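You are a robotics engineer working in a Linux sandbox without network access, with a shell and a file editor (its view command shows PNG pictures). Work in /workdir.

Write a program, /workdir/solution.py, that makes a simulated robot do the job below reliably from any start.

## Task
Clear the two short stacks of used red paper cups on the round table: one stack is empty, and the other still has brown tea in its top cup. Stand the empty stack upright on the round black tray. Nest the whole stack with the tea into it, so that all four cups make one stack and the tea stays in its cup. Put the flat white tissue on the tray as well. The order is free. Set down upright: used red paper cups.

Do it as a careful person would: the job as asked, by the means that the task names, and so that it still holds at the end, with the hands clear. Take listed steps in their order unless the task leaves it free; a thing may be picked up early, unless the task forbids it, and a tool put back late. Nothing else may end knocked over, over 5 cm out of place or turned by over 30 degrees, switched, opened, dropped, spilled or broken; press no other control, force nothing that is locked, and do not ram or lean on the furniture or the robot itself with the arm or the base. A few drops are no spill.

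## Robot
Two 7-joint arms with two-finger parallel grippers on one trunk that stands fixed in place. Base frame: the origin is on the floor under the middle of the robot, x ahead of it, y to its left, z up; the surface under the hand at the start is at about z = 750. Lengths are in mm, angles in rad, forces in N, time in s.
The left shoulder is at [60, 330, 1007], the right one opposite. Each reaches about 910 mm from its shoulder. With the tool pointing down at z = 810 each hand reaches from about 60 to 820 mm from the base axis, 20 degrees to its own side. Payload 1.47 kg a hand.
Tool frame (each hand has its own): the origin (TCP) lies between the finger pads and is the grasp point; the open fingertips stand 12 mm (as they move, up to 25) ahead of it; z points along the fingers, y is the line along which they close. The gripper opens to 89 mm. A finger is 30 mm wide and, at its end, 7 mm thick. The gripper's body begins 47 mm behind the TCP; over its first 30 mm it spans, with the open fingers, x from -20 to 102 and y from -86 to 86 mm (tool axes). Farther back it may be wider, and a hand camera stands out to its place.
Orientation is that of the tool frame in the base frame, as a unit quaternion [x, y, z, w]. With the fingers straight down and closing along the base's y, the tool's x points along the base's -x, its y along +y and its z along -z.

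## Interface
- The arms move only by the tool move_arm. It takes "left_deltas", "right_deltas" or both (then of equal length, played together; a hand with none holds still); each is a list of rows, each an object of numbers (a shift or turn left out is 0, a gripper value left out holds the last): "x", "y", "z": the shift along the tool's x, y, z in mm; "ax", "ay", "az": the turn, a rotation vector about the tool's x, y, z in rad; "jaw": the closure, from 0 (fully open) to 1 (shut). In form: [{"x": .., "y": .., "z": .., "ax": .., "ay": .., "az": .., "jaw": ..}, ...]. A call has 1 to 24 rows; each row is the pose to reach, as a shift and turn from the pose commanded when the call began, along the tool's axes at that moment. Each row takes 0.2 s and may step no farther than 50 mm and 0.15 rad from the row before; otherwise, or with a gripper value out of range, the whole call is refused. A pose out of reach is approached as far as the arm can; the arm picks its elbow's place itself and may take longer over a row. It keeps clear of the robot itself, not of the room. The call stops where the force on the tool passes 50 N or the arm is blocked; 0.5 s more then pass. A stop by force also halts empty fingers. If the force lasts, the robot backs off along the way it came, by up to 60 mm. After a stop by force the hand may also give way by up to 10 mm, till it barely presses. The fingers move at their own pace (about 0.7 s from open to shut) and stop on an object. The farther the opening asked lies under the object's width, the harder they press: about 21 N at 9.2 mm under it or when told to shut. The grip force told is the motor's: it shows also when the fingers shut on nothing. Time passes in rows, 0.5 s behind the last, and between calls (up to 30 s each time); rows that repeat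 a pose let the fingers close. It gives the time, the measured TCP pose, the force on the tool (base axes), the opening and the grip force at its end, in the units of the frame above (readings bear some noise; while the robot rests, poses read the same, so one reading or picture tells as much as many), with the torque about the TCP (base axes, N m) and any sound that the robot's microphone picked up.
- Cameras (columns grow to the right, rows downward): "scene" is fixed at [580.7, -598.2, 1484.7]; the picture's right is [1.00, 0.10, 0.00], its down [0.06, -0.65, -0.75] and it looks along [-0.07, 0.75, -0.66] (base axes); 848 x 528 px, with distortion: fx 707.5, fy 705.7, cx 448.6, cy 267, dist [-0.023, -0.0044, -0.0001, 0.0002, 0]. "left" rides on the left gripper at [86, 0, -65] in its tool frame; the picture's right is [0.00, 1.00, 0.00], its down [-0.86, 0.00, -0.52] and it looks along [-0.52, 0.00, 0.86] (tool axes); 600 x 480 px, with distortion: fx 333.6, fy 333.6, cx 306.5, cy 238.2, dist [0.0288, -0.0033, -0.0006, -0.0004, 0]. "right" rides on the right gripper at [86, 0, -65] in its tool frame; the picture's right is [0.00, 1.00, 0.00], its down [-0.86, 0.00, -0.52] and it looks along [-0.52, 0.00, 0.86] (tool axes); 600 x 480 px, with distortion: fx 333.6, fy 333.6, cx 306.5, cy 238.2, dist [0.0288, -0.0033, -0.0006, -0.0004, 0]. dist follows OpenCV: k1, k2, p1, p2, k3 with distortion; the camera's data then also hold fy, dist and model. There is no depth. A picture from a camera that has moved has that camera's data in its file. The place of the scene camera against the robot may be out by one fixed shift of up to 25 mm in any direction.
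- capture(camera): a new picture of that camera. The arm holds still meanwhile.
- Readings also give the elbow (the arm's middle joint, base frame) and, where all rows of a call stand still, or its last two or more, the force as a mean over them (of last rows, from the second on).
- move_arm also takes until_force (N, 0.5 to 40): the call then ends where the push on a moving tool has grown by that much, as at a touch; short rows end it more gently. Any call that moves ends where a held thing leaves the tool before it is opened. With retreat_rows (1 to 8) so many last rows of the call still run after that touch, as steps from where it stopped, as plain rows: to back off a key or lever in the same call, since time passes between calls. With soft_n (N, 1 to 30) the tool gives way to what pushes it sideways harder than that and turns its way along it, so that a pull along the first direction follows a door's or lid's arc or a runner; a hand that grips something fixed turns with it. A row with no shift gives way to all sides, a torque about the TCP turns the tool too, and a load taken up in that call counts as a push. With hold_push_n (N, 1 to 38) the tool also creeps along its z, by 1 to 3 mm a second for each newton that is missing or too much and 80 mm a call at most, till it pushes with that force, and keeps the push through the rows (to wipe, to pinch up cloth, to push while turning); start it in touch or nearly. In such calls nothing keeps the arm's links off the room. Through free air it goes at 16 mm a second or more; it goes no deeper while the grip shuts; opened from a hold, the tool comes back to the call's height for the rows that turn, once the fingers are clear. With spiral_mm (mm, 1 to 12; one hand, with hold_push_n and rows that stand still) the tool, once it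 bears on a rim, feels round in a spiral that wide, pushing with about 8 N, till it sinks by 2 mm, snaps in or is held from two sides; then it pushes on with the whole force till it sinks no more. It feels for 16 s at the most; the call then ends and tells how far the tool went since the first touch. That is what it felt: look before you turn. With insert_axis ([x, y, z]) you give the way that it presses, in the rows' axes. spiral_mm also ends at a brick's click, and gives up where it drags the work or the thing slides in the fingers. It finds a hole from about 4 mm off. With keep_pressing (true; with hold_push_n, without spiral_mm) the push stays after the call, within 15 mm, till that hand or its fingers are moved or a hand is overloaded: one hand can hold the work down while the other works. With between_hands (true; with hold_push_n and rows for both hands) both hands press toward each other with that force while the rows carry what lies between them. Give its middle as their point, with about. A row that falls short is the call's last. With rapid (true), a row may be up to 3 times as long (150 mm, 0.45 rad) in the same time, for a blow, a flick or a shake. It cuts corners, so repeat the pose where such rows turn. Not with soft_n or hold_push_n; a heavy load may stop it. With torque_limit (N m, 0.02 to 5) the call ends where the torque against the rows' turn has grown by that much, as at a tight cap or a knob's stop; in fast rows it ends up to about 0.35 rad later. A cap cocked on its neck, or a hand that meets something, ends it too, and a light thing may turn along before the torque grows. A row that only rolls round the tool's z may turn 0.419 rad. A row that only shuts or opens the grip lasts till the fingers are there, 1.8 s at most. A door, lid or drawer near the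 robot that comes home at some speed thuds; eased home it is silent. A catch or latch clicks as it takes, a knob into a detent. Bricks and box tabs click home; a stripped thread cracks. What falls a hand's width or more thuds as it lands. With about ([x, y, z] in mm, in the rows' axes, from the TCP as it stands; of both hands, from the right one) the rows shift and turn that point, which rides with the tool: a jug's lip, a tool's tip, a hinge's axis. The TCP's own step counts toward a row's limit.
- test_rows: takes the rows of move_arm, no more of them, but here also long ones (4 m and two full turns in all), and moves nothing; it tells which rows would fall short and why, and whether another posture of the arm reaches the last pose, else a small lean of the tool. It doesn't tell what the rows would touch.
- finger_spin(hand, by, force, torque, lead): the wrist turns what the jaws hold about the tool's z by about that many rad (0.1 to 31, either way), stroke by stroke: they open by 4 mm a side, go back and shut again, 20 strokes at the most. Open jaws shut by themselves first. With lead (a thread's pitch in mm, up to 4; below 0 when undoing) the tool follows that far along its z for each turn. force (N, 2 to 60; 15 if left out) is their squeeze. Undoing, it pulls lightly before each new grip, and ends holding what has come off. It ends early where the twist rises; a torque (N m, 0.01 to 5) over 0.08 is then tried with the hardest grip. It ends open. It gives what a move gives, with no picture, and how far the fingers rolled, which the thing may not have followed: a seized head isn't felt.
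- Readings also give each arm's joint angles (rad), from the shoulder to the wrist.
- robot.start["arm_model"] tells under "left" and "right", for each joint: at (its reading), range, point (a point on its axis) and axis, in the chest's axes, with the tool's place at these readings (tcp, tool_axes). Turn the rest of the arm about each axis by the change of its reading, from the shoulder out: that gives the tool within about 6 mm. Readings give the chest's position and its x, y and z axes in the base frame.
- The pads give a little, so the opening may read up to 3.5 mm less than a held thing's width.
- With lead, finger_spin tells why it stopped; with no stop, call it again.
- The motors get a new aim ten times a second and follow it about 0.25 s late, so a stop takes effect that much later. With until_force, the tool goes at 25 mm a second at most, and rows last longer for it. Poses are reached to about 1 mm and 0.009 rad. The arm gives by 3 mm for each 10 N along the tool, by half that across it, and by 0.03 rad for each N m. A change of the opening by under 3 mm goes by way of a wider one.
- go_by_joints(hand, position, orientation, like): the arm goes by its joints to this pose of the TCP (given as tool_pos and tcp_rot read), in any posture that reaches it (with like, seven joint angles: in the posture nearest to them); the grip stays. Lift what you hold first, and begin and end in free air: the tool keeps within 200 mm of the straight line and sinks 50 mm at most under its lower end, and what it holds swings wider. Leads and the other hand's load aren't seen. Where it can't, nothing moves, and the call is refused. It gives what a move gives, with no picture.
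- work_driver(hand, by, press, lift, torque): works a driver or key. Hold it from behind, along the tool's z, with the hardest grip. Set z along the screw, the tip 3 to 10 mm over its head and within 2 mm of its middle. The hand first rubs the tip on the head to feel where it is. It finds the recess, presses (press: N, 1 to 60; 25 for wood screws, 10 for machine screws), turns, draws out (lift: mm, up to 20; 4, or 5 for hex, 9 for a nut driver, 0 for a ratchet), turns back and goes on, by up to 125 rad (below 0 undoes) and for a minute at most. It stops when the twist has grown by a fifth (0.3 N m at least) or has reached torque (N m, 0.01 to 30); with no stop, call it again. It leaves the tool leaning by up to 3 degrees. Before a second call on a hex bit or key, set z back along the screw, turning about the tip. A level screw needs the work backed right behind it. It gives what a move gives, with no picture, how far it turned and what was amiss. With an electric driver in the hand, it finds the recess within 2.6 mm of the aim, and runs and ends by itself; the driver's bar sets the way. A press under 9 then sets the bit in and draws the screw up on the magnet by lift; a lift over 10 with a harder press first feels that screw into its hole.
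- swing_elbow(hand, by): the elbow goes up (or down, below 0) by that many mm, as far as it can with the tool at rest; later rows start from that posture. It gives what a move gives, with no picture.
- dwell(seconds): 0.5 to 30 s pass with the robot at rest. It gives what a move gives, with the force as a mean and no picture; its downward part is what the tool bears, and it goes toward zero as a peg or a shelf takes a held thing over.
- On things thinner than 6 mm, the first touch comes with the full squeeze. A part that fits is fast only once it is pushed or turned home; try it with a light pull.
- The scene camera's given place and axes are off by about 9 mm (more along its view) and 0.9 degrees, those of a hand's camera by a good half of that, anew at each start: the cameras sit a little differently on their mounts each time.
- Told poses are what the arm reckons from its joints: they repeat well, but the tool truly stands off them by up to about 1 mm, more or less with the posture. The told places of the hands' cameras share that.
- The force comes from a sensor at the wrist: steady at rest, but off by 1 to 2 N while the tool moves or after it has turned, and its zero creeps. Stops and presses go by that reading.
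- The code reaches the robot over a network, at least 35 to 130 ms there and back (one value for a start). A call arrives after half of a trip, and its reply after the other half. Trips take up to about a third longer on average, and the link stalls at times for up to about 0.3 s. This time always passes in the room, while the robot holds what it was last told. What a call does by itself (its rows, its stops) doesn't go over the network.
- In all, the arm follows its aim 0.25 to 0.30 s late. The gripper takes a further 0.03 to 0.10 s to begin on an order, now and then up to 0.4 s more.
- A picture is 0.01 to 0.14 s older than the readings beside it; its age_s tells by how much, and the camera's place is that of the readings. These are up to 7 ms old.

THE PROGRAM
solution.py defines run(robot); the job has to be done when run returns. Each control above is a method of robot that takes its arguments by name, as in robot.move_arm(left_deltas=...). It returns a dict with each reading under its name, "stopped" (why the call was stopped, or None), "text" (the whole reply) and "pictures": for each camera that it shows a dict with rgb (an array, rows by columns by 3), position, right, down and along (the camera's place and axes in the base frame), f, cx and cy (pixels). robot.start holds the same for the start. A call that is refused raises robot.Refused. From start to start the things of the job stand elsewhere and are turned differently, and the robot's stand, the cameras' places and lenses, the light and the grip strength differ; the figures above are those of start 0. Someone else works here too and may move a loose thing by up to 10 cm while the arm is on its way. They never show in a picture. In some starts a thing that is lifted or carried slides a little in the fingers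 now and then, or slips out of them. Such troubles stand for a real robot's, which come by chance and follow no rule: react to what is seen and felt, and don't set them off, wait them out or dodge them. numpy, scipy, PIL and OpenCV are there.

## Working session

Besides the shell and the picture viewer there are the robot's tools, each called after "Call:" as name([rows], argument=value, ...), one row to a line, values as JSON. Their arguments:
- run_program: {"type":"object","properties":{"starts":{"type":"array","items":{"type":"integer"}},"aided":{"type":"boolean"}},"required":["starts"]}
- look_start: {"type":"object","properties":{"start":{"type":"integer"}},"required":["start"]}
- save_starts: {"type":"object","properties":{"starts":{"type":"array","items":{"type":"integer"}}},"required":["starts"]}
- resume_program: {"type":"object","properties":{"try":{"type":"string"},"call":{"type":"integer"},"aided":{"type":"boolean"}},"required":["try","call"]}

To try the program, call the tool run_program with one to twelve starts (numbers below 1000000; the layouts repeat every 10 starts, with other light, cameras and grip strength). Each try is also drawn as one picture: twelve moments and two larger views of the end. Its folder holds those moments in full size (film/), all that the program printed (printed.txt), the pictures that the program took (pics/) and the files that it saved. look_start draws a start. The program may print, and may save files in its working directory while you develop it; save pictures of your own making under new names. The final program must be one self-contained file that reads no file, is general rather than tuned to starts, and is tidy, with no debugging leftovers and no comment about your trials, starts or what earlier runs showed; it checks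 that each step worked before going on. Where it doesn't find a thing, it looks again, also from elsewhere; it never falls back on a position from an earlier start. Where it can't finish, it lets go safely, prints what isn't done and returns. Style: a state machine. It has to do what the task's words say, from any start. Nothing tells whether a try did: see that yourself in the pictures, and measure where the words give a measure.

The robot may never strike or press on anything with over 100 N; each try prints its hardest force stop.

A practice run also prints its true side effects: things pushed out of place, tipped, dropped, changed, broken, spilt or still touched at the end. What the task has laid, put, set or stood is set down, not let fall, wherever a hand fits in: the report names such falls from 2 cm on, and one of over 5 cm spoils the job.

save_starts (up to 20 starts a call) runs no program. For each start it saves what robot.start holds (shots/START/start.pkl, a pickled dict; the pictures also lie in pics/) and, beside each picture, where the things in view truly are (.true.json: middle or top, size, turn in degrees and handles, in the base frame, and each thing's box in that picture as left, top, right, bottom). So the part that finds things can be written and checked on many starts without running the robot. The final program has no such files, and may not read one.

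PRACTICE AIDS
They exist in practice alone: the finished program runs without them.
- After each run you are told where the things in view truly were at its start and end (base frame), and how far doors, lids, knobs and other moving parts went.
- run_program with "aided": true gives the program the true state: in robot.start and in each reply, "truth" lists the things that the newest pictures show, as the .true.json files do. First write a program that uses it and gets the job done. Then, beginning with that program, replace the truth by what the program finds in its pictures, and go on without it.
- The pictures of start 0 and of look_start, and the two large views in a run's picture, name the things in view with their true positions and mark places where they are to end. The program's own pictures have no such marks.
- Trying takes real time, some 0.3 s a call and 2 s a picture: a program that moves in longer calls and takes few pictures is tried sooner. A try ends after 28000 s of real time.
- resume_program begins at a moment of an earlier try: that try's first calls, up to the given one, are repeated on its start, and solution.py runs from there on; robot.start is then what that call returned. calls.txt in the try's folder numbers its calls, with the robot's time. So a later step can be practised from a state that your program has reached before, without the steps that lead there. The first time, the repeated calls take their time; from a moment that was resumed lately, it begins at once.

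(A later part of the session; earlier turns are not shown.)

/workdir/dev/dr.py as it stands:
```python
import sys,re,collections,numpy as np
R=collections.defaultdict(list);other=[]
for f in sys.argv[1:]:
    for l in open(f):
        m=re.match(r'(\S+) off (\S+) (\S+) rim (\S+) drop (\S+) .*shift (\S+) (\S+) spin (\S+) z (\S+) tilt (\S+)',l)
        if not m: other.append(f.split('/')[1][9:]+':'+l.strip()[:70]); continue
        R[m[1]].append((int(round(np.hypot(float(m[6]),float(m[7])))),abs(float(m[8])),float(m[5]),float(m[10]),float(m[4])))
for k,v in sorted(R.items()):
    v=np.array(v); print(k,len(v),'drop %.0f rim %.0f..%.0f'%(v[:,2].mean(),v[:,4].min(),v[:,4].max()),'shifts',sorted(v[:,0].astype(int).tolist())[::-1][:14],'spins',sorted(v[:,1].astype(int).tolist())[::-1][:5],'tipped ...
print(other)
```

Call:
run_program(starts=[502,504,506,507,514,517,677,10432], aided=true)

```text
start 502: the program ran to its end; ended at 469 s after 374 calls; force stops 0; side effects: none; picture: runs/061_start502/film.png
truly, at the start (base frame, mm): used paper cup middle [420.0, -46.0, 804.0], turned 15.0 degrees; round tray middle [735.0, 112.0, 762.0], turned -167.0 degrees; used paper cup middle [413.0, 52.0, 804.0], turned 120.0 degrees; cup a top [420.0, -46.0, 764.0], turned -90.0 degrees; used tissue middle [365.0, 246.0, 750.0], its own corners [[270.0, 341.0, 750.0], [270.0, 151.0, 750.0], [460.0, 151.0, 750.0], [460.0, 341.0, 750.0]], 100% lying open; lipstick-stained paper cup middle [420.0, -46.0, 811.0], turned -90.0 degrees; paper cup of cold tea middle [413.0, 52.0, 811.0], turned -90.0 degrees
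truly, at the end (base frame, mm): used paper cup middle [670.0, 55.0, 808.0], turned -35.0 degrees; round tray middle [735.0, 112.0, 762.0], turned -167.0 degrees; used paper cup middle [669.0, 56.0, 822.0], turned 100.0 degrees; cup a top [670.0, 55.0, 768.0], turned -140.0 degrees; used tissue middle [365.0, 246.0, 750.0], its own corners [[270.0, 341.0, 750.0], [270.0, 151.0, 750.0], [460.0, 151.0, 750.0], [460.0, 341.0, 750.0]], 100% lying open; paper cup of cold tea middle [669.0, 56.0, 829.0], turned -110.0 degrees; lipstick-stained paper cup middle [670.0, 55.0, 815.0], turned -140.0 degrees

start 504: the program ran to its end; ended at 488 s after 372 calls; force stops 0; side effects: spilled 3 ml or g; something was spilt; picture: runs/061_start504/film.png
truly, at the start (base frame, mm): used paper cup middle [420.0, -46.0, 804.0], turned 15.0 degrees; round tray middle [683.0, 32.0, 762.0], turned -175.0 degrees; used paper cup middle [413.0, 52.0, 804.0], turned 120.0 degrees; cup a top [420.0, -46.0, 764.0], turned -90.0 degrees; used tissue middle [365.0, 246.0, 750.0], its own corners [[270.0, 341.0, 750.0], [270.0, 151.0, 750.0], [460.0, 151.0, 750.0], [460.0, 341.0, 750.0]], 100% lying open; paper cup of cold tea middle [413.0, 52.0, 811.0], turned -90.0 degrees; lipstick-stained paper cup middle [420.0, -46.0, 811.0], turned -90.0 degrees
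truly, at the end (base frame, mm): used paper cup middle [569.0, 48.0, 808.0], turned -83.0 degrees; round tray middle [683.0, 32.0, 762.0], turned -175.0 degrees; used paper cup middle [569.0, 48.0, 822.0], turned 55.0 degrees; cup a top [569.0, 48.0, 768.0], turned 173.0 degrees; used tissue middle [365.0, 246.0, 750.0], its own corners [[270.0, 341.0, 750.0], [270.0, 151.0, 750.0], [460.0, 151.0, 750.0], [460.0, 341.0, 750.0]], 100% lying open; paper cup of cold tea middle [569.0, 48.0, 829.0], turned -155.0 degrees; lipstick-stained paper cup middle [569.0, 48.0, 815.0], turned 173.0 degrees

start 506: the program ran to its end; ended at 475 s after 368 calls; force stops 0; side effects: none; picture: runs/061_start506/film.png
truly, at the start (base frame, mm): used paper cup middle [420.0, -46.0, 804.0], turned 15.0 degrees; round tray middle [718.0, 67.0, 762.0], turned -102.0 degrees; used paper cup middle [413.0, 52.0, 804.0], turned 120.0 degrees; cup a top [420.0, -46.0, 764.0], turned -90.0 degrees; used tissue middle [365.0, 246.0, 750.0], its own corners [[270.0, 341.0, 750.0], [270.0, 151.0, 750.0], [460.0, 151.0, 750.0], [460.0, 341.0, 750.0]], 100% lying open; lipstick-stained paper cup middle [420.0, -46.0, 811.0], turned -90.0 degrees; paper cup of cold tea middle [413.0, 52.0, 811.0], turned -90.0 degrees
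truly, at the end (base frame, mm): used paper cup middle [648.0, -2.0, 808.0], turned -34.0 degrees; round tray middle [718.0, 67.0, 762.0], turned -102.0 degrees; used paper cup middle [648.0, -1.0, 822.0], turned 98.0 degrees; cup a top [648.0, -1.0, 768.0], turned -139.0 degrees; used tissue middle [365.0, 246.0, 750.0], its own corners [[270.0, 341.0, 750.0], [270.0, 151.0, 750.0], [460.0, 151.0, 750.0], [460.0, 341.0, 750.0]], 100% lying open; paper cup of cold tea middle [649.0, -2.0, 829.0], turned -113.0 degrees; lipstick-stained paper cup middle [648.0, -1.0, 815.0], turned -139.0 degrees

start 507: the program ran to its end; ended at 466 s after 370 calls; force stops 0; side effects: none; picture: runs/061_start507/film.png
truly, at the start (base frame, mm): used paper cup middle [420.0, -46.0, 804.0], turned 15.0 degrees; round tray middle [714.0, 111.0, 762.0], turned -70.0 degrees; used paper cup middle [413.0, 52.0, 804.0], turned 120.0 degrees; cup a top [420.0, -46.0, 764.0], turned -90.0 degrees; used tissue middle [365.0, 246.0, 750.0], its own corners [[270.0, 341.0, 750.0], [270.0, 151.0, 750.0], [460.0, 151.0, 750.0], [460.0, 341.0, 750.0]], 100% lying open; lipstick-stained paper cup middle [420.0, -46.0, 811.0], turned -90.0 degrees; paper cup of cold tea middle [413.0, 52.0, 811.0], turned -90.0 degrees
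truly, at the end (base frame, mm): used paper cup middle [669.0, 57.0, 808.0], turned -87.0 degrees; round tray middle [714.0, 111.0, 762.0], turned -70.0 degrees; used paper cup middle [669.0, 58.0, 822.0], turned 68.0 degrees; cup a top [669.0, 58.0, 768.0], turned 173.0 degrees; used tissue middle [365.0, 246.0, 750.0], its own corners [[270.0, 341.0, 750.0], [270.0, 151.0, 750.0], [460.0, 151.0, 750.0], [460.0, 341.0, 750.0]], 100% lying open; paper cup of cold tea middle [669.0, 58.0, 829.0], turned -143.0 degrees; lipstick-stained paper cup middle [669.0, 58.0, 815.0], turned 173.0 degrees

start 514: the program ran to its end; ended at 142 s after 103 calls; force stops 0; side effects: cup r tipped; cup a tipped; cup used1 tipped; spilled 67 ml or g; something was spilt; picture: runs/061_start514/film.png
truly, at the start (base frame, mm): used paper cup middle [420.0, -46.0, 804.0], turned 15.0 degrees; round tray middle [683.0, 32.0, 762.0], turned -175.0 degrees; used paper cup middle [413.0, 52.0, 804.0], turned 120.0 degrees; cup a top [420.0, -46.0, 764.0], turned -90.0 degrees; used tissue middle [365.0, 246.0, 750.0], its own corners [[270.0, 341.0, 750.0], [270.0, 151.0, 750.0], [460.0, 151.0, 750.0], [460.0, 341.0, 750.0]], 100% lying open; lipstick-stained paper cup middle [420.0, -46.0, 811.0], turned -90.0 degrees; paper cup of cold tea middle [413.0, 52.0, 811.0], turned -90.0 degrees
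truly, at the end (base frame, mm): used paper cup middle [762.0, -33.0, 788.0], turned -131.0 degrees; round tray middle [682.0, 33.0, 762.0], turned -175.0 degrees; used paper cup middle [750.0, -22.0, 789.0], turned 42.0 degrees; cup a top [791.0, -59.0, 783.0], turned 93.0 degrees; used tissue middle [365.0, 246.0, 750.0], its own corners [[270.0, 341.0, 750.0], [270.0, 151.0, 750.0], [460.0, 151.0, 750.0], [460.0, 341.0, 750.0]], 100% lying open; paper cup of cold tea middle [744.0, -17.0, 790.0], turned -149.0 degrees; lipstick-stained paper cup middle [757.0, -28.0, 789.0], turned 93.0 degrees

start 517: the program ran to its end; ended at 461 s after 371 calls; force stops 0; side effects: none; picture: runs/061_start517/film.png
truly, at the start (base frame, mm): used paper cup middle [420.0, -46.0, 804.0], turned 15.0 degrees; round tray middle [714.0, 111.0, 762.0], turned -70.0 degrees; used paper cup middle [413.0, 52.0, 804.0], turned 120.0 degrees; cup a top [420.0, -46.0, 764.0], turned -90.0 degrees; used tissue middle [365.0, 246.0, 750.0], its own corners [[270.0, 341.0, 750.0], [270.0, 151.0, 750.0], [460.0, 151.0, 750.0], [460.0, 341.0, 750.0]], 100% lying open; lipstick-stained paper cup middle [420.0, -46.0, 811.0], turned -90.0 degrees; paper cup of cold tea middle [413.0, 52.0, 811.0], turned -90.0 degrees
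truly, at the end (base frame, mm): used paper cup middle [622.0, 100.0, 808.0], turned -104.0 degrees; round tray middle [714.0, 111.0, 762.0], turned -70.0 degrees; used paper cup middle [622.0, 100.0, 822.0], turned 46.0 degrees; cup a top [622.0, 100.0, 768.0], turned 153.0 degrees; used tissue middle [365.0, 246.0, 750.0], its own corners [[270.0, 341.0, 750.0], [270.0, 151.0, 750.0], [460.0, 151.0, 750.0], [460.0, 341.0, 750.0]], 100% lying open; paper cup of cold tea middle [622.0, 100.0, 829.0], turned -163.0 degrees; lipstick-stained paper cup middle [622.0, 100.0, 815.0], turned 153.0 degrees

start 677: the program ran to its end; ended at 486 s after 372 calls; force stops 0; side effects: none; picture: runs/061_start677/film.png
truly, at the start (base frame, mm): used paper cup middle [420.0, -46.0, 804.0], turned 15.0 degrees; round tray middle [714.0, 111.0, 762.0], turned -70.0 degrees; used paper cup middle [413.0, 52.0, 804.0], turned 120.0 degrees; cup a top [420.0, -46.0, 764.0], turned -90.0 degrees; used tissue middle [365.0, 246.0, 750.0], its own corners [[270.0, 341.0, 750.0], [270.0, 151.0, 750.0], [460.0, 151.0, 750.0], [460.0, 341.0, 750.0]], 100% lying open; lipstick-stained paper cup middle [420.0, -46.0, 811.0], turned -90.0 degrees; paper cup of cold tea middle [413.0, 52.0, 811.0], turned -90.0 degrees
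truly, at the end (base frame, mm): used paper cup middle [637.0, 80.0, 808.0], turned -10.0 degrees; round tray middle [714.0, 111.0, 762.0], turned -70.0 degrees; used paper cup middle [636.0, 81.0, 822.0], turned 124.0 degrees; cup a top [637.0, 80.0, 768.0], turned -115.0 degrees; used tissue middle [365.0, 246.0, 750.0], its own corners [[270.0, 341.0, 750.0], [270.0, 151.0, 750.0], [460.0, 151.0, 750.0], [460.0, 341.0, 750.0]], 100% lying open; paper cup of cold tea middle [636.0, 81.0, 829.0], turned -86.0 degrees; lipstick-stained paper cup middle [637.0, 80.0, 815.0], turned -115.0 degrees

start 10432: the program ran to its end; ended at 497 s after 368 calls; force stops 0; side effects: none; picture: runs/061_start10432/film.png
truly, at the start (base frame, mm): used paper cup middle [420.0, -46.0, 804.0], turned 15.0 degrees; round tray middle [735.0, 112.0, 762.0], turned -167.0 degrees; used paper cup middle [413.0, 52.0, 804.0], turned 120.0 degrees; cup a top [420.0, -46.0, 764.0], turned -90.0 degrees; used tissue middle [365.0, 246.0, 750.0], its own corners [[270.0, 341.0, 750.0], [270.0, 151.0, 750.0], [460.0, 151.0, 750.0], [460.0, 341.0, 750.0]], 100% lying open; lipstick-stained paper cup middle [420.0, -46.0, 811.0], turned -90.0 degrees; paper cup of cold tea middle [413.0, 52.0, 811.0], turned -90.0 degrees
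truly, at the end (base frame, mm): used paper cup middle [677.0, 9.0, 808.0], turned -21.0 degrees; round tray middle [735.0, 112.0, 762.0], turned -167.0 degrees; used paper cup middle [678.0, 9.0, 822.0], turned 95.0 degrees; cup a top [677.0, 10.0, 768.0], turned -127.0 degrees; used tissue middle [365.0, 246.0, 750.0], its own corners [[270.0, 341.0, 750.0], [270.0, 151.0, 750.0], [460.0, 151.0, 750.0], [460.0, 341.0, 750.0]], 100% lying open; paper cup of cold tea middle [678.0, 9.0, 829.0], turned -115.0 degrees; lipstick-stained paper cup middle [677.0, 10.0, 815.0], turned -127.0 degrees
```

```bash
cd /workdir; python dev/dr.py runs/061_*/drill.txt | cut -c1-600
```

```text
n1h09 2 drop 6 rim 0..0 shifts [1, 0] spins [1, 0] tipped 0
n1h12 6 drop 7 rim 0..0 shifts [1, 1, 0, 0, 0, 0] spins [1, 0, 0, 0, 0] tipped 0
n1h20 3 drop 16 rim 0..0 shifts [13, 1, 0] spins [28, 0, 0] tipped 0
n2h06 131 drop 3 rim 0..0 shifts [4, 1, 1, 1, 1, 1, 1, 1, 1, 1, 1, 1, 1, 1] spins [5, 1, 1, 1, 1] tipped 0
n2h09 127 drop 6 rim 0..0 shifts [15, 4, 4, 2, 2, 1, 1, 1, 1, 1, 1, 1, 1, 1] spins [78, 21, 4, 1, 1] tipped 0
n2h12 122 drop 9 rim 0..0 shifts [39, 16, 6, 4, 4, 3, 2, 2, 1, 1, 1, 1, 1, 1] spins [73, 66, 17, 8, 2] tipped 1
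n2h20 91 drop 17 rim 0..0 shifts [51, 23, 23, 21, 17, 16, 9, 7, 6, 4, 3, 3, 2, 2] spins [27, 14, 11, 9, 8] tipped 0
n3h12 2 drop 9 rim 0..0 shifts [2, 1] spins [1, 0] tipped 0
n3h20 4 drop 18 rim 0..0 shifts [12, 1, 1, 1] spins [5, 1, 1, 0] tipped 0
['506:setback  the held thing left the tool;', '506:setback  the held thing left the tool;', '514:ended 15', '517:setback  the held thing left the tool;']
```

```bash
cd /workdir && cat src/a_head.py src/c_move.py
```

```text
"""Clear two stacks of paper cups and a tissue onto a round tray.

A state machine surveys the table with the hand cameras, does the next open
step (tissue, empty stack, stack with the tea) and surveys again, so each step
is checked by sight and a failed one is taken up from what is then seen.

Lengths are in mm, angles in rad, forces in N. A hand's pose is its TCP, a
heading and a tilt: the fingers lean from straight down toward the heading and
close level, across it. The hand's camera then rides ahead and looks down.
"""
from dataclasses import dataclass
from enum import Enum, auto

import cv2
import numpy as np
from scipy import ndimage
from scipy.optimize import least_squares
from scipy.spatial.transform import Rotation

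deg = np.radians

# The things.
TABLE_Z, TABLE_NEAR_EDGE = 750.0, 200.0
TRAY_RADIUS, TRAY_HEIGHT, TRAY_FLOOR = 175.0, 24.0, 4.0
TRAY_EDGE_Z = TABLE_Z + TRAY_HEIGHT - 2
TRAY_STANDING_ROOM = 120.0      # a cup this near the middle stands wholly on the flat floor
CUP_RADIUS, CUP_HEIGHT, NEST_PITCH, RIM_ROLL = 41.5, 108.0, 7.0, 1.7
TEA_BROWN = 1.24                # red over green in the depth of a cup that holds tea
TISSUE_SIDE, TISSUE_HANG = 190.0, 135.0
FLAT_SHARE, CRUMPLED_SHARE = 0.15, 0.08     # the least of a tissue's area that counts as one

# The robot.
SHOULDER_X, SHOULDER_Y = 60.0, 330.0
OPEN = 89.0
FINGER_ROW, BODY_ROW = 0.58, 0.9    # how far down a picture the fingers and the gripper's body begin
SAFE_Z = 960.0                  # an empty hand passes over everything at this height
SWING_Z = 1030.0                # from this height up a move by the joints clears everything
UPRIGHT_REACH = 690.0           # farther from the shoulder the fingers have to lean
WRIST_LEAN = 110.0              # the reach that leaning gains, and that turning aside loses again
# Poses of the left hand (x, y, z, heading, tilt); the right hand's are mirrored.
PARK = (330, 400, 1100, deg(-10), deg(25))
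PARK_POSTURE = (0.0, -0.7, 0.0, 2.0, 0.0, 1.0, 0.0)     # elbow up, each roll joint in mid-range
LOOKOUTS = ((400, 160, 1120, deg(-20), deg(25)), (620, 80, 1090, deg(-25), deg(35)),
            (420, 380, 1120, deg(0), deg(25)), (380, -20, 1120, deg(-40), deg(25)),
            (700, 280, 1090, deg(-5), deg(35)))
# What hangs low enough to meet a stack, as discs (ahead, aside, radius) from the TCP.
FINGERS = ((0, 58, 22), (0, -58, 22))
GRIPPER = ((-20, 45, 50), (-20, -45, 50), (65, 0, 55))
LEANING_GRIPPER = GRIPPER + ((-65, 35, 55), (-65, -35, 55))

# Handling cups.
CUP_TILT, CUP_REACH = deg(25), 760.0
GRIP_WIDTH, EASED_WIDTH = 66.0, 81.0    # a firm hold that the rims spring back from; a loose one
STAND_GRIP, NEST_GRIP = 23.0, 13.0  # the TCP under the top rim when a stack is gripped
HOVER, LIFT = 35.0, 45.0        # the TCP over a rim for the last look; the lift for carrying
FINGERTIP_DROP = 23.0           # the TCP over a rim that the holding fingers' tips rest on
LEAST_SQUEEZE, MOST_SLIDE = 2.0, 8.0

# Handling the tissue.
PINCH_WIDTHS, PINCH_PUSH, THICKEST_PINCH = (45.0, 55.0, 38.0), 3.5, 12.0
SHED_WIDTHS = (40.0, 12.0, 25.0)
LAY_TILT, LAY_REACH, LAY_HEIGHT = deg(35), 825.0, 41.0

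MOST_TISSUE_TRIES, MOST_REGRIPS, MOST_BLIND_SURVEYS, MOST_SETBACKS = 7, 3, 2, 20


# ------------------------------------------------------------------ moving

class Setback(Exception):
    """A step did not work."""


def tool_axes(heading, tilt):
    ahead = unit(heading)
    x = np.append(np.cos(tilt) * ahead, np.sin(tilt))
    z = np.append(np.sin(tilt) * ahead, -np.cos(tilt))
    return np.column_stack([x, np.cross(z, x), z])


def jaw_for(width):
    return float(np.clip(1 - width / OPEN, 0, 1))


class Hand:
    """One arm with its gripper and camera."""

    def __init__(self, robot, name):
        self.robot, self.name = robot, name
        self.side = 1 if name == "left" else -1
        self.shoulder = np.array([SHOULDER_X, self.side * SHOULDER_Y])
        self.mount, self.calibrated = np.zeros(6), False
        self.wound = True       # whether a joint may be near the end of its range
        self.read(robot.start)

    def read(self, reply):
        self.pos = np.array(reply[f"{self.name}_tool_pos"], float)
        self.axes = Rotation.from_quat(reply[f"{self.name}_tcp_rot"]).as_matrix()
        self.width = reply[f"{self.name}_grip_width"]
        self.squeeze = reply[f"{self.name}_gripper_force"]
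        self.tilt = np.arctan2(self.axes[2, 0], -self.axes[2, 2])
        self.heading = np.arctan2(self.axes[0, 1], -self.axes[1, 1])
        if self.side * self.heading > deg(120):     # each wrist winds inward only
            self.heading -= self.side * 2 * np.pi

    def pose(self):
        return self.pos[:2], self.pos[2], self.heading, self.tilt

    def bearing(self, xy):
        """The heading from the shoulder to a place."""
        return float(np.arctan2(xy[1] - self.shoulder[1], xy[0] - self.shoulder[0]))

    def within(self, xy, reach):
        """The nearest place to xy that is no farther than that from the shoulder."""
        return self.shoulder + min(gap(xy, self.shoulder), reach) * unit(self.bearing(xy))

    def look(self):
        return View(self.robot.capture(camera=self.name)["pictures"][self.name], self.mount)

    def play(self, rows, **options):
        """Run rows. True if they ended at a touch that was asked for."""
        reply = self.robot.move_arm(**{f"{self.name}_deltas": rows}, **options)
        self.read(reply)
        stopped = reply["stopped"]
        if stopped and not ("until_force" in options and "changed" in stopped):
            raise Setback(stopped)
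        return bool(stopped)

    def move(self, xy=None, z=None, heading=None, tilt=None, step=30.0, width=None, touch=None):
        """Go straight to a pose, by so many mm a row; what is left out stays.
        True if a push of `touch` N ended the move."""
        start = np.array([*self.pos, self.heading, self.tilt])
        goal = np.array([*(start[:2] if xy is None else xy[:2])] + [
            old if new is None else new for old, new in zip(start[2:], (z, heading, tilt))])
        way = goal - start
        count = int(np.ceil(max(1, np.linalg.norm(way[:3]) / step, np.linalg.norm(way[3:]) / 0.12)))
        poses = np.linspace(start, goal, count + 1)[1:]
        options = {} if touch is None else {"until_force": touch}
        for part in np.array_split(poses, int(np.ceil(count / 24))):
            rows = []
            for pose in part:
                shift = (pose[:3] - self.pos) @ self.axes
                turn = Rotation.from_matrix(self.axes.T @ tool_axes(*pose[3:])).as_rotvec()
                rows.append(dict(zip(("x", "y", "z", "ax", "ay", "az"), map(float, (*shift, *turn)))))
                if width is not None:
                    rows[-1]["jaw"] = jaw_for(width)
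            if self.play(rows, **options):
                return True
            if np.linalg.norm(self.pos - part[-1, :3]) > 10 or abs(self.heading - part[-1, 3]) > 0.15:
                self.wound = True
                raise Setback(f"the {self.name} hand fell short of its aim")
        return False

    def grip(self, width):
        self.play([{"jaw": jaw_for(width)}] * 2)

    def pinch(self, push):
        """Shut the fingers while they bear on a surface."""
        widths = np.append(np.linspace(self.width, 0, 6)[1:], (0, 0))
        self.play([{"jaw": jaw_for(width)} for width in widths], hold_push_n=push)

    def lower(self, xy, touch_z, slack):
        """Sink gently to a touch that is due at that height of the TCP."""
        for z, step, push in ((touch_z + slack + 4, 8.0, 3.0), (touch_z - slack, 2.5, 2.0)):
            if self.pos[2] > z and self.move(xy, z, step=step, touch=push):
                if self.pos[2] < touch_z + slack:
                    return
                if self.move(xy, z, step=2.5, touch=push):
                    if self.pos[2] < touch_z + slack:
                        return
                    raise Setback("something is in the way below the hand")
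        raise Setback("nothing was felt where the hand should have come down")

    def rise(self):
        if self.pos[2] < SAFE_Z - 5:
            self.move(z=SAFE_Z, step=18.0)

    def travel(self, xy, z, heading, tilt, width=OPEN):
        """Take the empty hand over everything to a pose no lower than SAFE_Z."""
        self.rise()
        self.move(xy, z, heading, tilt, step=40.0, width=width)

    def station(self, x, y, z, heading, tilt):
        self.travel((x, self.side * y), z, self.side * heading, tilt)

    def park(self):
        if gap(self.pos, (PARK[0], self.side * PARK[1])) > 20:
            self.station(*PARK)

    def unwind(self):
        """Park by the joints, in a posture that leaves room for every turn."""
        if self.pos[2] < SWING_Z - 5:
            self.move(z=SWING_Z, step=18.0)
        self.wound = False
        x, y, z, heading, tilt = PARK
        turn = Rotation.from_matrix(tool_axes(self.side * heading, tilt)).as_quat()
        reply = self.robot.go_by_joints(hand=self.name, position=[x, self.side * y, z],
                                        orientation=turn.tolist(), like=list(PARK_POSTURE))
        self.read(reply)
        if reply["stopped"]:
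            raise Setback(reply["stopped"])


def clear_pose(hand, places, parts, stacks):
    """The place and heading that best keep these parts off the stacks; among
    equals, the heading nearest to the arm's own and the first place."""
    def room(pose):
        xy, heading = pose
        across = np.array([unit(heading), unit(heading + np.pi / 2)])
        return min([gap(xy + np.dot(part[:2], across), stack.xy) - part[2] - CUP_RADIUS
                    for part in parts for stack in stacks] + [35.0])

    turns = sorted(deg(np.arange(-60, 61, 10)), key=abs)
    pose = max(((xy, hand.bearing(xy) + turn) for turn in turns for xy in places
                if turn == 0 or gap(xy, hand.shoulder) + WRIST_LEAN * (1 - np.cos(turn)) < LAY_REACH),
               key=room)
    if room(pose) < 4:
        raise Setback("a stack leaves the hand no room")
    return pose


def clear_route(hand, goal, stacks, clearance):
    """Level waypoints from the hand to a goal, around the stacks."""
    start = hand.pos[:2]

    def free(a, b):
        line = np.linspace(a, b, 40)
        return all(np.linalg.norm(line - stack.xy, axis=1).min() + 3
                   > min(clearance, gap(stack.xy, start), gap(stack.xy, goal)) for stack in stacks)

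    if free(start, goal):
        return [goal]
    corners = grid((start + goal) / 2, 260, 20).reshape(-1, 2)
    for corner in sorted(corners, key=lambda c: gap(start, c) + gap(c, goal)):
        if (corner[0] > TABLE_NEAR_EDGE + 100 and gap(corner, hand.shoulder) < CUP_REACH
                and free(start, corner) and free(corner, goal)):
            return [corner, goal]
    raise Setback("the stacks leave no way to the tray")
```

```bash
cd /workdir && cat src/d_job.py
```

```text
# ----------------------------------------------------------------- the job

class State(Enum):
    UNWIND = auto()
    SURVEY = auto()
    PICK_TISSUE = auto()
    CARRY_TISSUE = auto()
    LAY_TISSUE = auto()
    CALIBRATE = auto()
    PICK_STACK = auto()
    STAND_STACK = auto()
    NEST_STACK = auto()
    CHECK_PILE = auto()
    RECOVER = auto()
    END = auto()


@dataclass(eq=False)
class Stack:
    xy: np.ndarray
    tea: bool
    slant: float        # how far from the side it was seen
    cups: int = 2

    @property
    def height(self):
        return CUP_HEIGHT + (self.cups - 1) * NEST_PITCH


class Job:
    """One method per state; each gives the next state or raises a Setback."""

    def __init__(self, robot):
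        self.robot = robot
        self.hands = [Hand(robot, "left"), Hand(robot, "right")]
        self.hand = self.hands[0]
        self.tray, self.tissue, self.stacks = None, None, []
        self.load = None        # the stack to move next
        self.base = None        # the empty stack that stands on the tray
        self.held = None        # "tissue" or "stack"
        self.trail = []         # the poses that the held thing came by
        self.nested = False     # whether the tea was last left in the other stack
        self.counted = False    # whether that pile was then seen to be four cups high
        self.tissue_tries = self.regrips = self.blind_surveys = self.setbacks = 0

    def run(self):
        state = State.UNWIND
        while state is not State.END and self.setbacks < 2 * MOST_SETBACKS:
            try:
                state = getattr(self, state.name.lower())()
            except (Setback, self.robot.Refused) as why:
                print(f"{state.name}: {why}")
                self.setbacks += 1
                state = State.RECOVER
        for hand in self.hands:
            if hand is not self.hand or self.held is None:
                try:
                    hand.park()
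                except (Setback, self.robot.Refused) as why:
                    print(f"Parking: {why}")
        steps = {"the tissue is not seen on the tray": self.tissue_laid(),
                 "no stack is seen standing on the tray": any(self.on_tray(s.xy) for s in self.stacks),
                 "the four cups are not seen as one stack with the tea on top": self.counted}
        missing = [step for step, done in steps.items() if not done]
        print("Not done: " + "; ".join(missing) + "." if missing else "Done.")

    # What is known.

    def on_tray(self, xy, room=TRAY_STANDING_ROOM):
        return self.tray is not None and gap(xy, self.tray) < room

    def floor(self, xy):
        return TABLE_Z + (TRAY_FLOOR if self.on_tray(xy, TRAY_RADIUS) else 0)

    def top(self, stack):
        return self.floor(stack.xy) + stack.height

    def tissue_laid(self):
        if self.tray is None or self.tissue is None:
            return False
        return np.percentile(np.linalg.norm(self.tissue.points - self.tray, axis=1), 97) < TRAY_RADIUS

    def without_stacks(self, view):
        for stack in self.stacks:
            view.hide(stack.xy, self.top(stack) + NEST_PITCH, TABLE_Z, CUP_RADIUS + 8)
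        return view

    def note(self, view):
        """Add what a picture from high up shows to what is known."""
        for rim in find_rims(view, TABLE_Z + CUP_HEIGHT + 2 * NEST_PITCH, view.eye, 330):
            if rim.xy[0] > TABLE_NEAR_EDGE:
                seen = Stack(rim.xy, rim.brown > TEA_BROWN, gap(rim.xy, view.eye))
                same = [stack for stack in self.stacks if gap(stack.xy, seen.xy) < 60]
                self.stacks = [stack for stack in self.stacks if stack not in same]
                self.stacks.append(min(same + [seen], key=lambda stack: stack.slant))
        tray = find_tray(self.without_stacks(view), view.eye, 330)
        if tray is not None:
            self.tray = tray
            tissue = find_tissue(view, tray, TRAY_RADIUS - 25)
            self.tissue = tissue or self.tissue
        if not self.tissue_laid():
            tissue = find_tissue(view, view.eye, 330, CRUMPLED_SHARE if self.tissue_tries else FLAT_SHARE)
            if tissue and tissue.whole and (not self.tissue or len(tissue.points) > len(self.tissue.points)):
                self.tissue = tissue

    def confirm_neighbours(self, view):
        """Every other stack that lies in plain view is still in its place."""
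        rows, columns = view.pale.shape
        for stack in self.stacks:
            top = self.top(stack)
            ring = view.pixels(stack.xy + CUP_RADIUS * unit(np.linspace(0, 2 * np.pi, 40)), top)
            if (stack is not self.load and np.all((ring > 0) & (ring < (columns, FINGER_ROW * rows)))
                    and measure_rim(view, top + NEST_PITCH * np.arange(-1, 2), stack.xy, 24, 0.45) is None):
                raise Setback("a stack is no longer where it was seen")

    # Choices.

    def use(self, hand):
        for other in self.hands:
            if other is not hand:
                other.park()
        self.hand = hand
        return hand

    def hand_for(self, source, goal, goal_reach, precise=True):
        """The hand that reaches both places; of two that do, for precise work one
        with a calibrated camera, else the one with fewer stacks on its side."""
        def cost(hand):
            beyond = (max(0, gap(hand.shoulder, source) - UPRIGHT_REACH)
                      + max(0, gap(hand.shoulder, goal) - goal_reach))
            in_way = sum(hand.side * (stack.xy[1] - source[1]) > 20 for stack in self.stacks)
            return beyond, precise and not hand.calibrated, in_way
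        return min(self.hands, key=cost)

    def cup_hand(self):
        if self.base is not None:
            return self.hand_for(self.load.xy, self.base.xy, CUP_REACH)
        return self.hand_for(self.load.xy, self.tray, CUP_REACH + 80)

    def grip_depth(self):
        """Deep to stand a stack; shallow to nest it, as the other rim stops the fingertips."""
        return STAND_GRIP if self.base is None else NEST_GRIP

    def pinch_spot(self, tissue):
        """A point deep inside the tissue, off the tray's wall and the stacks."""
        def away(xy):
            return np.linalg.norm(tissue.points - xy, axis=1)

        off_wall = np.abs(away(self.tray) - (TRAY_RADIUS - 12))
        merit = np.minimum(tissue.depth, 25) - 0.1 * away(tissue.middle) - 3 * np.maximum(0, 42 - off_wall)
        for stack in self.stacks:
            merit -= np.maximum(0, 150 - away(stack.xy))
        return tissue.points[merit.argmax()]

    def laying_pose(self):
        """Where the hand lets the tissue go, and its heading: over the tray, away
        from where the cups are or will be."""
        hand = self.hand
        cups = next((stack.xy for stack in self.stacks if self.on_tray(stack.xy)), None)
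        if cups is None:
            spots = [self.tray + 30 * unit(self.cup_hand().bearing(self.tray))]
        else:
            spots = sorted(self.tray + 75 * unit(deg(np.arange(0, 360, 15))), key=lambda xy: -gap(xy, cups))
        aims = [hand.within(xy - 12 * unit(hand.bearing(xy)), LAY_REACH) for xy in spots]
        return clear_pose(hand, aims, LEANING_GRIPPER, self.stacks)

    def standing_spot(self):
        """Where the stack goes: on the tray's floor, off the tissue, near the arm."""
        def merit(xy):
            room = np.linalg.norm(taken - xy, axis=1).min()
            edge, reach = max(0, gap(xy, self.tray) - 80), gap(xy, self.hand.shoulder)
            return min(room, 50) - 0.2 * edge - 0.1 * reach - 5 * max(0, reach - CUP_REACH)

        taken = self.tissue.points if self.tissue_laid() else grid(self.tray, 50, 10).reshape(-1, 2)
        spots = grid(self.tray, TRAY_STANDING_ROOM, 5).reshape(-1, 2)
        return max((xy for xy in spots if self.on_tray(xy, TRAY_STANDING_ROOM - 15)), key=merit)

    # Handling.

    def carry(self, xy=None, z=None, heading=None, tilt=None, step=20.0):
        """Move with a held thing, and keep the way back."""
        if not self.trail:
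            self.trail.append(self.hand.pose())
        self.hand.move(xy, z, heading, tilt, step)
        self.trail.append(self.hand.pose())

    def carry_around(self, goal, heading, tilt, stacks, clearance):
        hand, z = self.hand, self.hand.pos[2]
        for xy in clear_route(hand, goal, stacks, clearance):
            share = gap(hand.pos, xy) / max(gap(hand.pos, xy) + gap(xy, goal), 1e-6)
            self.carry(xy, z, hand.heading + share * (heading - hand.heading),
                       hand.tilt + share * (tilt - hand.tilt))

    def holding(self):
        """Whether the thing is felt between the fingers; a slack grip on a stack is taken up first."""
        hand = self.hand
        if self.held != "stack":
            return self.held == "tissue" and hand.width > 0.3
        if hand.squeeze < LEAST_SQUEEZE:
            hand.grip(GRIP_WIDTH)
        return hand.squeeze > LEAST_SQUEEZE or hand.width > GRIP_WIDTH + 2

    def check_hold(self):
        """A picture with the held stack left out, and its top rim from the TCP."""
        hand = self.hand
        felt, view = self.holding(), hand.look()
        rim = find_held_rim(view, hand.pos, hand.heading, hand.width) if felt else None
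        if rim is None:
            raise Setback("the stack is not in the fingers")
        view.hide(rim[:2], rim[2], rim[2] - CUP_HEIGHT, CUP_RADIUS + 4)
        return view, rim - hand.pos

    def let_go(self, shed_width=SHED_WIDTHS[0]):
        """Open by degrees, so that the thing settles, and draw the fingers out."""
        hand = self.hand
        if self.held == "stack":
            hand.grip(EASED_WIDTH)
            hand.grip(OPEN)
        elif self.held == "tissue":
            hand.grip(shed_width)
            back = hand.pos - 45 * hand.axes[:, 2]
            hand.move(back, back[2], step=10.0)
        self.held, self.trail = None, []
        hand.rise()

    # The states.

    def unwind(self):
        for hand in reversed(self.hands):
            if hand.wound:
                hand.unwind()
        return State.SURVEY

    def survey(self):
        """Look from one place after another till all is found; choose the next step."""
        former_tray = self.tray
        self.tray, self.tissue, self.stacks = None, None, []
        for hand in sorted(self.hands, key=lambda hand: hand is not self.hand):
            self.use(hand)
            for count, lookout in enumerate(LOOKOUTS):
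                if count == 1 and former_tray is not None:
                    bearing = hand.bearing(former_tray)
                    hand.travel(hand.within(former_tray - 60 * unit(bearing), 740), 1080, bearing, deg(35))
                else:
                    hand.station(*lookout)
                self.note(hand.look())
                if count > 0 and self.cups_found() and self.tissue is not None:
                    return self.next_step()
        self.blind_surveys += 1
        if self.cups_found():
            return self.next_step()
        raise Setback("the tray and the stacks are not all to be seen")

    def cups_found(self):
        teas = [stack for stack in self.stacks if stack.tea]
        return (self.tray is not None and len(teas) == 1
                and (len(self.stacks) > 1 or self.nested or self.on_tray(teas[0].xy)))

    def next_step(self):
        tea = next(stack for stack in self.stacks if stack.tea)
        empties = [stack for stack in self.stacks if stack is not tea]
        self.nested = not empties
        tea.cups = 4 if self.nested else 2
        self.base = next((stack for stack in empties if self.on_tray(stack.xy)), None)
        self.load = next((stack for stack in empties if stack is not self.base), tea)
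        if self.tissue and not self.tissue_laid() and self.tissue_tries < MOST_TISSUE_TRIES:
            return State.PICK_TISSUE
        if self.nested and self.on_tray(tea.xy):
            return State.CHECK_PILE
        return State.PICK_STACK if self.use(self.cup_hand()).calibrated else State.CALIBRATE

    def pick_tissue(self):
        """Pinch the tissue up, after two closer looks."""
        width = PINCH_WIDTHS[self.tissue_tries % len(PINCH_WIDTHS)]
        self.tissue_tries += 1
        spot = self.pinch_spot(self.tissue)
        hand = self.use(self.hand_for(spot, self.tray, LAY_REACH + 50, precise=False))
        tilt = np.interp(gap(spot, hand.shoulder), (UPRIGHT_REACH, LAY_REACH), (0, LAY_TILT))
        _, heading = clear_pose(hand, [spot], LEANING_GRIPPER if tilt > deg(10) else GRIPPER, self.stacks)
        hand.travel(spot - 30 * unit(heading), SAFE_Z + 20, heading, max(tilt, deg(20)), width)
        for z in (TABLE_Z + 105, TABLE_Z + 65):
            tissue = find_tissue(self.without_stacks(hand.look()), self.tissue.middle, 45, CRUMPLED_SHARE / 2)
            if tissue is None:
                raise Setback("the tissue is no longer where it was seen")
            if tissue.whole and gap(self.pinch_spot(tissue), spot) < 25:
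                spot = self.pinch_spot(tissue)
            hand.move(spot, z, heading, tilt, touch=None if z > TABLE_Z + 100 else 5.0)
        hand.lower(spot, self.floor(spot) + 26, 14)
        self.held = "tissue"
        hand.pinch(PINCH_PUSH)
        if hand.width > THICKEST_PINCH:
            raise Setback("the fingers closed on something thicker than a tissue")
        hand.move(z=self.floor(spot) + LAY_HEIGHT, step=10.0)
        self.carry(z=TABLE_Z + TRAY_HEIGHT + TISSUE_HANG + 11, step=15.0)
        if not self.holding():
            raise Setback("the tissue is not in the fingers")
        return State.CARRY_TISSUE

    def carry_tissue(self):
        hand = self.hand
        for _ in range(3):
            aim, heading = self.laying_pose()
            self.carry_around(aim, heading, LAY_TILT, self.stacks, TISSUE_HANG + 25)
            if not self.holding():
                raise Setback("the tissue is not in the fingers")
            former, tray = self.tray, find_tray(self.without_stacks(hand.look()), self.tray, 130, 0.3)
            if tray is None:
                break
            self.tray = tray
            if gap(former, tray) < 15:
                return State.LAY_TISSUE
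        raise Setback("the tray is no longer where it was seen")

    def lay_tissue(self):
        """Lower the tissue, let go, and see from farther back that it stayed behind."""
        hand = self.hand
        aim = hand.pos[:2]
        for width in SHED_WIDTHS:
            if hand.move(aim, TABLE_Z + TRAY_FLOOR + LAY_HEIGHT, step=12.0, touch=5.0):
                raise Setback("something is in the way below the hand")
            self.held = "tissue"
            self.let_go(width)
            hand.move(aim - 130 * unit(hand.heading), SAFE_Z)
            if find_tissue(self.without_stacks(hand.look()), aim + 30 * unit(hand.heading), 100):
                return State.SURVEY
            hand.move(aim, SAFE_Z)
        raise Setback("the tissue is not where it was laid")

    def calibrate(self):
        """Learn how the hand's camera sits from several views of the next stack's rim."""
        hand, stack = self.hand, self.load
        top, rims = self.top(stack), []
        hand.rise()
        for height, turn in ((220, 30), (120, -55), (60, -55), (60, 15)):
            hand.move(stack.xy, top + height, hand.bearing(stack.xy) + hand.side * deg(turn), CUP_TILT)
            rim = measure_rim(hand.look(), top + np.arange(-24, 25, 6), stack.xy, 36)
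            if rim is None:
                raise Setback("a stack is no longer where it was seen")
            rims.append(rim)
        mount, worst = fit_mount(rims, top)
        if worst > 1.5 or np.linalg.norm(mount[:3]) > 28:
            raise Setback("the views of the stack disagree")
        hand.mount, hand.calibrated = mount, True
        return State.PICK_STACK

    def pick_stack(self):
        """Centre over the stack by sight, grip its rims from outside and lift it."""
        hand, stack = self.hand, self.load
        _, heading = clear_pose(hand, [stack.xy], FINGERS, [s for s in self.stacks if s is not stack])
        hand.travel(stack.xy, SAFE_Z + 30, heading, CUP_TILT)
        for count in range(4):
            view = hand.look()
            self.confirm_neighbours(view)
            rim = measure_rim(view, self.top(stack) + NEST_PITCH * np.arange(-1, 2), stack.xy, 24)
            if rim is None or (rim.brown > TEA_BROWN) != stack.tea:
                raise Setback("a stack is no longer where it was seen")
            stack.xy, top = rim.free[:2], rim.free[2]
            if count > 0 and gap(hand.pos, stack.xy) < 2.5:
                break
            hand.move(stack.xy, top + HOVER, heading, CUP_TILT, step=20.0)
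        stack.cups += round((top - self.top(stack)) / NEST_PITCH)
        grip_z = self.top(stack) - self.grip_depth()
        if hand.move(stack.xy, grip_z, heading, CUP_TILT, step=8.0, touch=3.0):
            raise Setback("a finger met the stack on its way down")
        self.held = "stack"
        hand.grip(GRIP_WIDTH)
        if not self.holding():
            raise Setback("the fingers did not close on the stack")
        hand.move(stack.xy, grip_z + LIFT, step=11.0)
        slide = self.grip_depth() - self.check_hold()[1][2]
        if slide > MOST_SLIDE and self.regrips < MOST_REGRIPS:
            self.regrips += 1
            raise Setback(f"the stack slid by {slide:.0f} mm in the fingers")
        return State.STAND_STACK if self.base is None else State.NEST_STACK

    def stand_stack(self):
        hand, spot = self.hand, self.standing_spot()
        others = [stack for stack in self.stacks if stack is not self.load]
        self.carry_around(spot, hand.bearing(spot), CUP_TILT, others, 2 * CUP_RADIUS + 15)
        view, held = self.check_hold()
        if not tray_in_place(view, self.tray):
            raise Setback("the tray is no longer where it was seen")
        slide = max(0, STAND_GRIP - held[2])
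        hand.lower(spot, TABLE_Z + TRAY_FLOOR + self.load.height - held[2], 7 + slide)
        self.let_go()
        return State.SURVEY

    def nest_stack(self):
        """Sight the standing stack past the held one, then lower into it till the
        fingertips meet its rim."""
        hand, base = self.hand, self.base
        heading = hand.bearing(base.xy)
        z = self.top(base) + self.load.height + 14
        self.carry(z=z, step=15.0)
        self.carry(base.xy - 90 * unit(heading), z, heading, CUP_TILT)
        view, held = self.check_hold()
        rim = measure_rim(view, self.top(base) + NEST_PITCH * np.arange(-1, 2), base.xy, 20, 0.45)
        if rim is None or rim.brown > TEA_BROWN:
            raise Setback("the empty stack is no longer where it was seen")
        aim, top = rim.free[:2] - held[:2], rim.free[2]
        self.carry(aim, top + self.load.height - held[2] + 22, heading, CUP_TILT)
        hand.lower(aim, top + FINGERTIP_DROP, 9)
        self.let_go()
        self.nested = self.load.tea
        return State.SURVEY

    def check_pile(self):
        """Count the cups of the one stack by its height."""
        pile = self.load
        hand = self.use(min(self.hands, key=lambda hand: (not hand.calibrated, hand is not self.hand)))
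        hand.travel(hand.within(pile.xy, CUP_REACH), SAFE_Z + 20, hand.bearing(pile.xy), CUP_TILT)
        rim = measure_rim(hand.look(), self.top(pile) + NEST_PITCH * np.arange(-2, 3), pile.xy, 24)
        self.counted = (rim is not None and rim.brown > TEA_BROWN
                        and abs(rim.free[2] - self.top(pile)) < 0.6 * NEST_PITCH)
        if not self.counted:
            self.blind_surveys += 1
            raise Setback("the stack on the tray is not four nested cups with the tea on top")
        return State.END

    def recover(self):
        """Take a held thing back the way it came, set it down and start over."""
        hand = self.hand
        if self.held == "tissue" or self.holding():
            while self.trail:
                hand.move(*self.trail.pop(), step=15.0)
        if self.held == "stack" and self.holding():
            for _ in range(2):
                hand.move(z=TABLE_Z + CUP_HEIGHT - STAND_GRIP - 5, step=2.5, touch=2.0)
        self.let_go()
        if self.setbacks >= MOST_SETBACKS or self.blind_surveys > MOST_BLIND_SURVEYS:
            return State.END
        return State.UNWIND


def run(robot):
    Job(robot).run()
```

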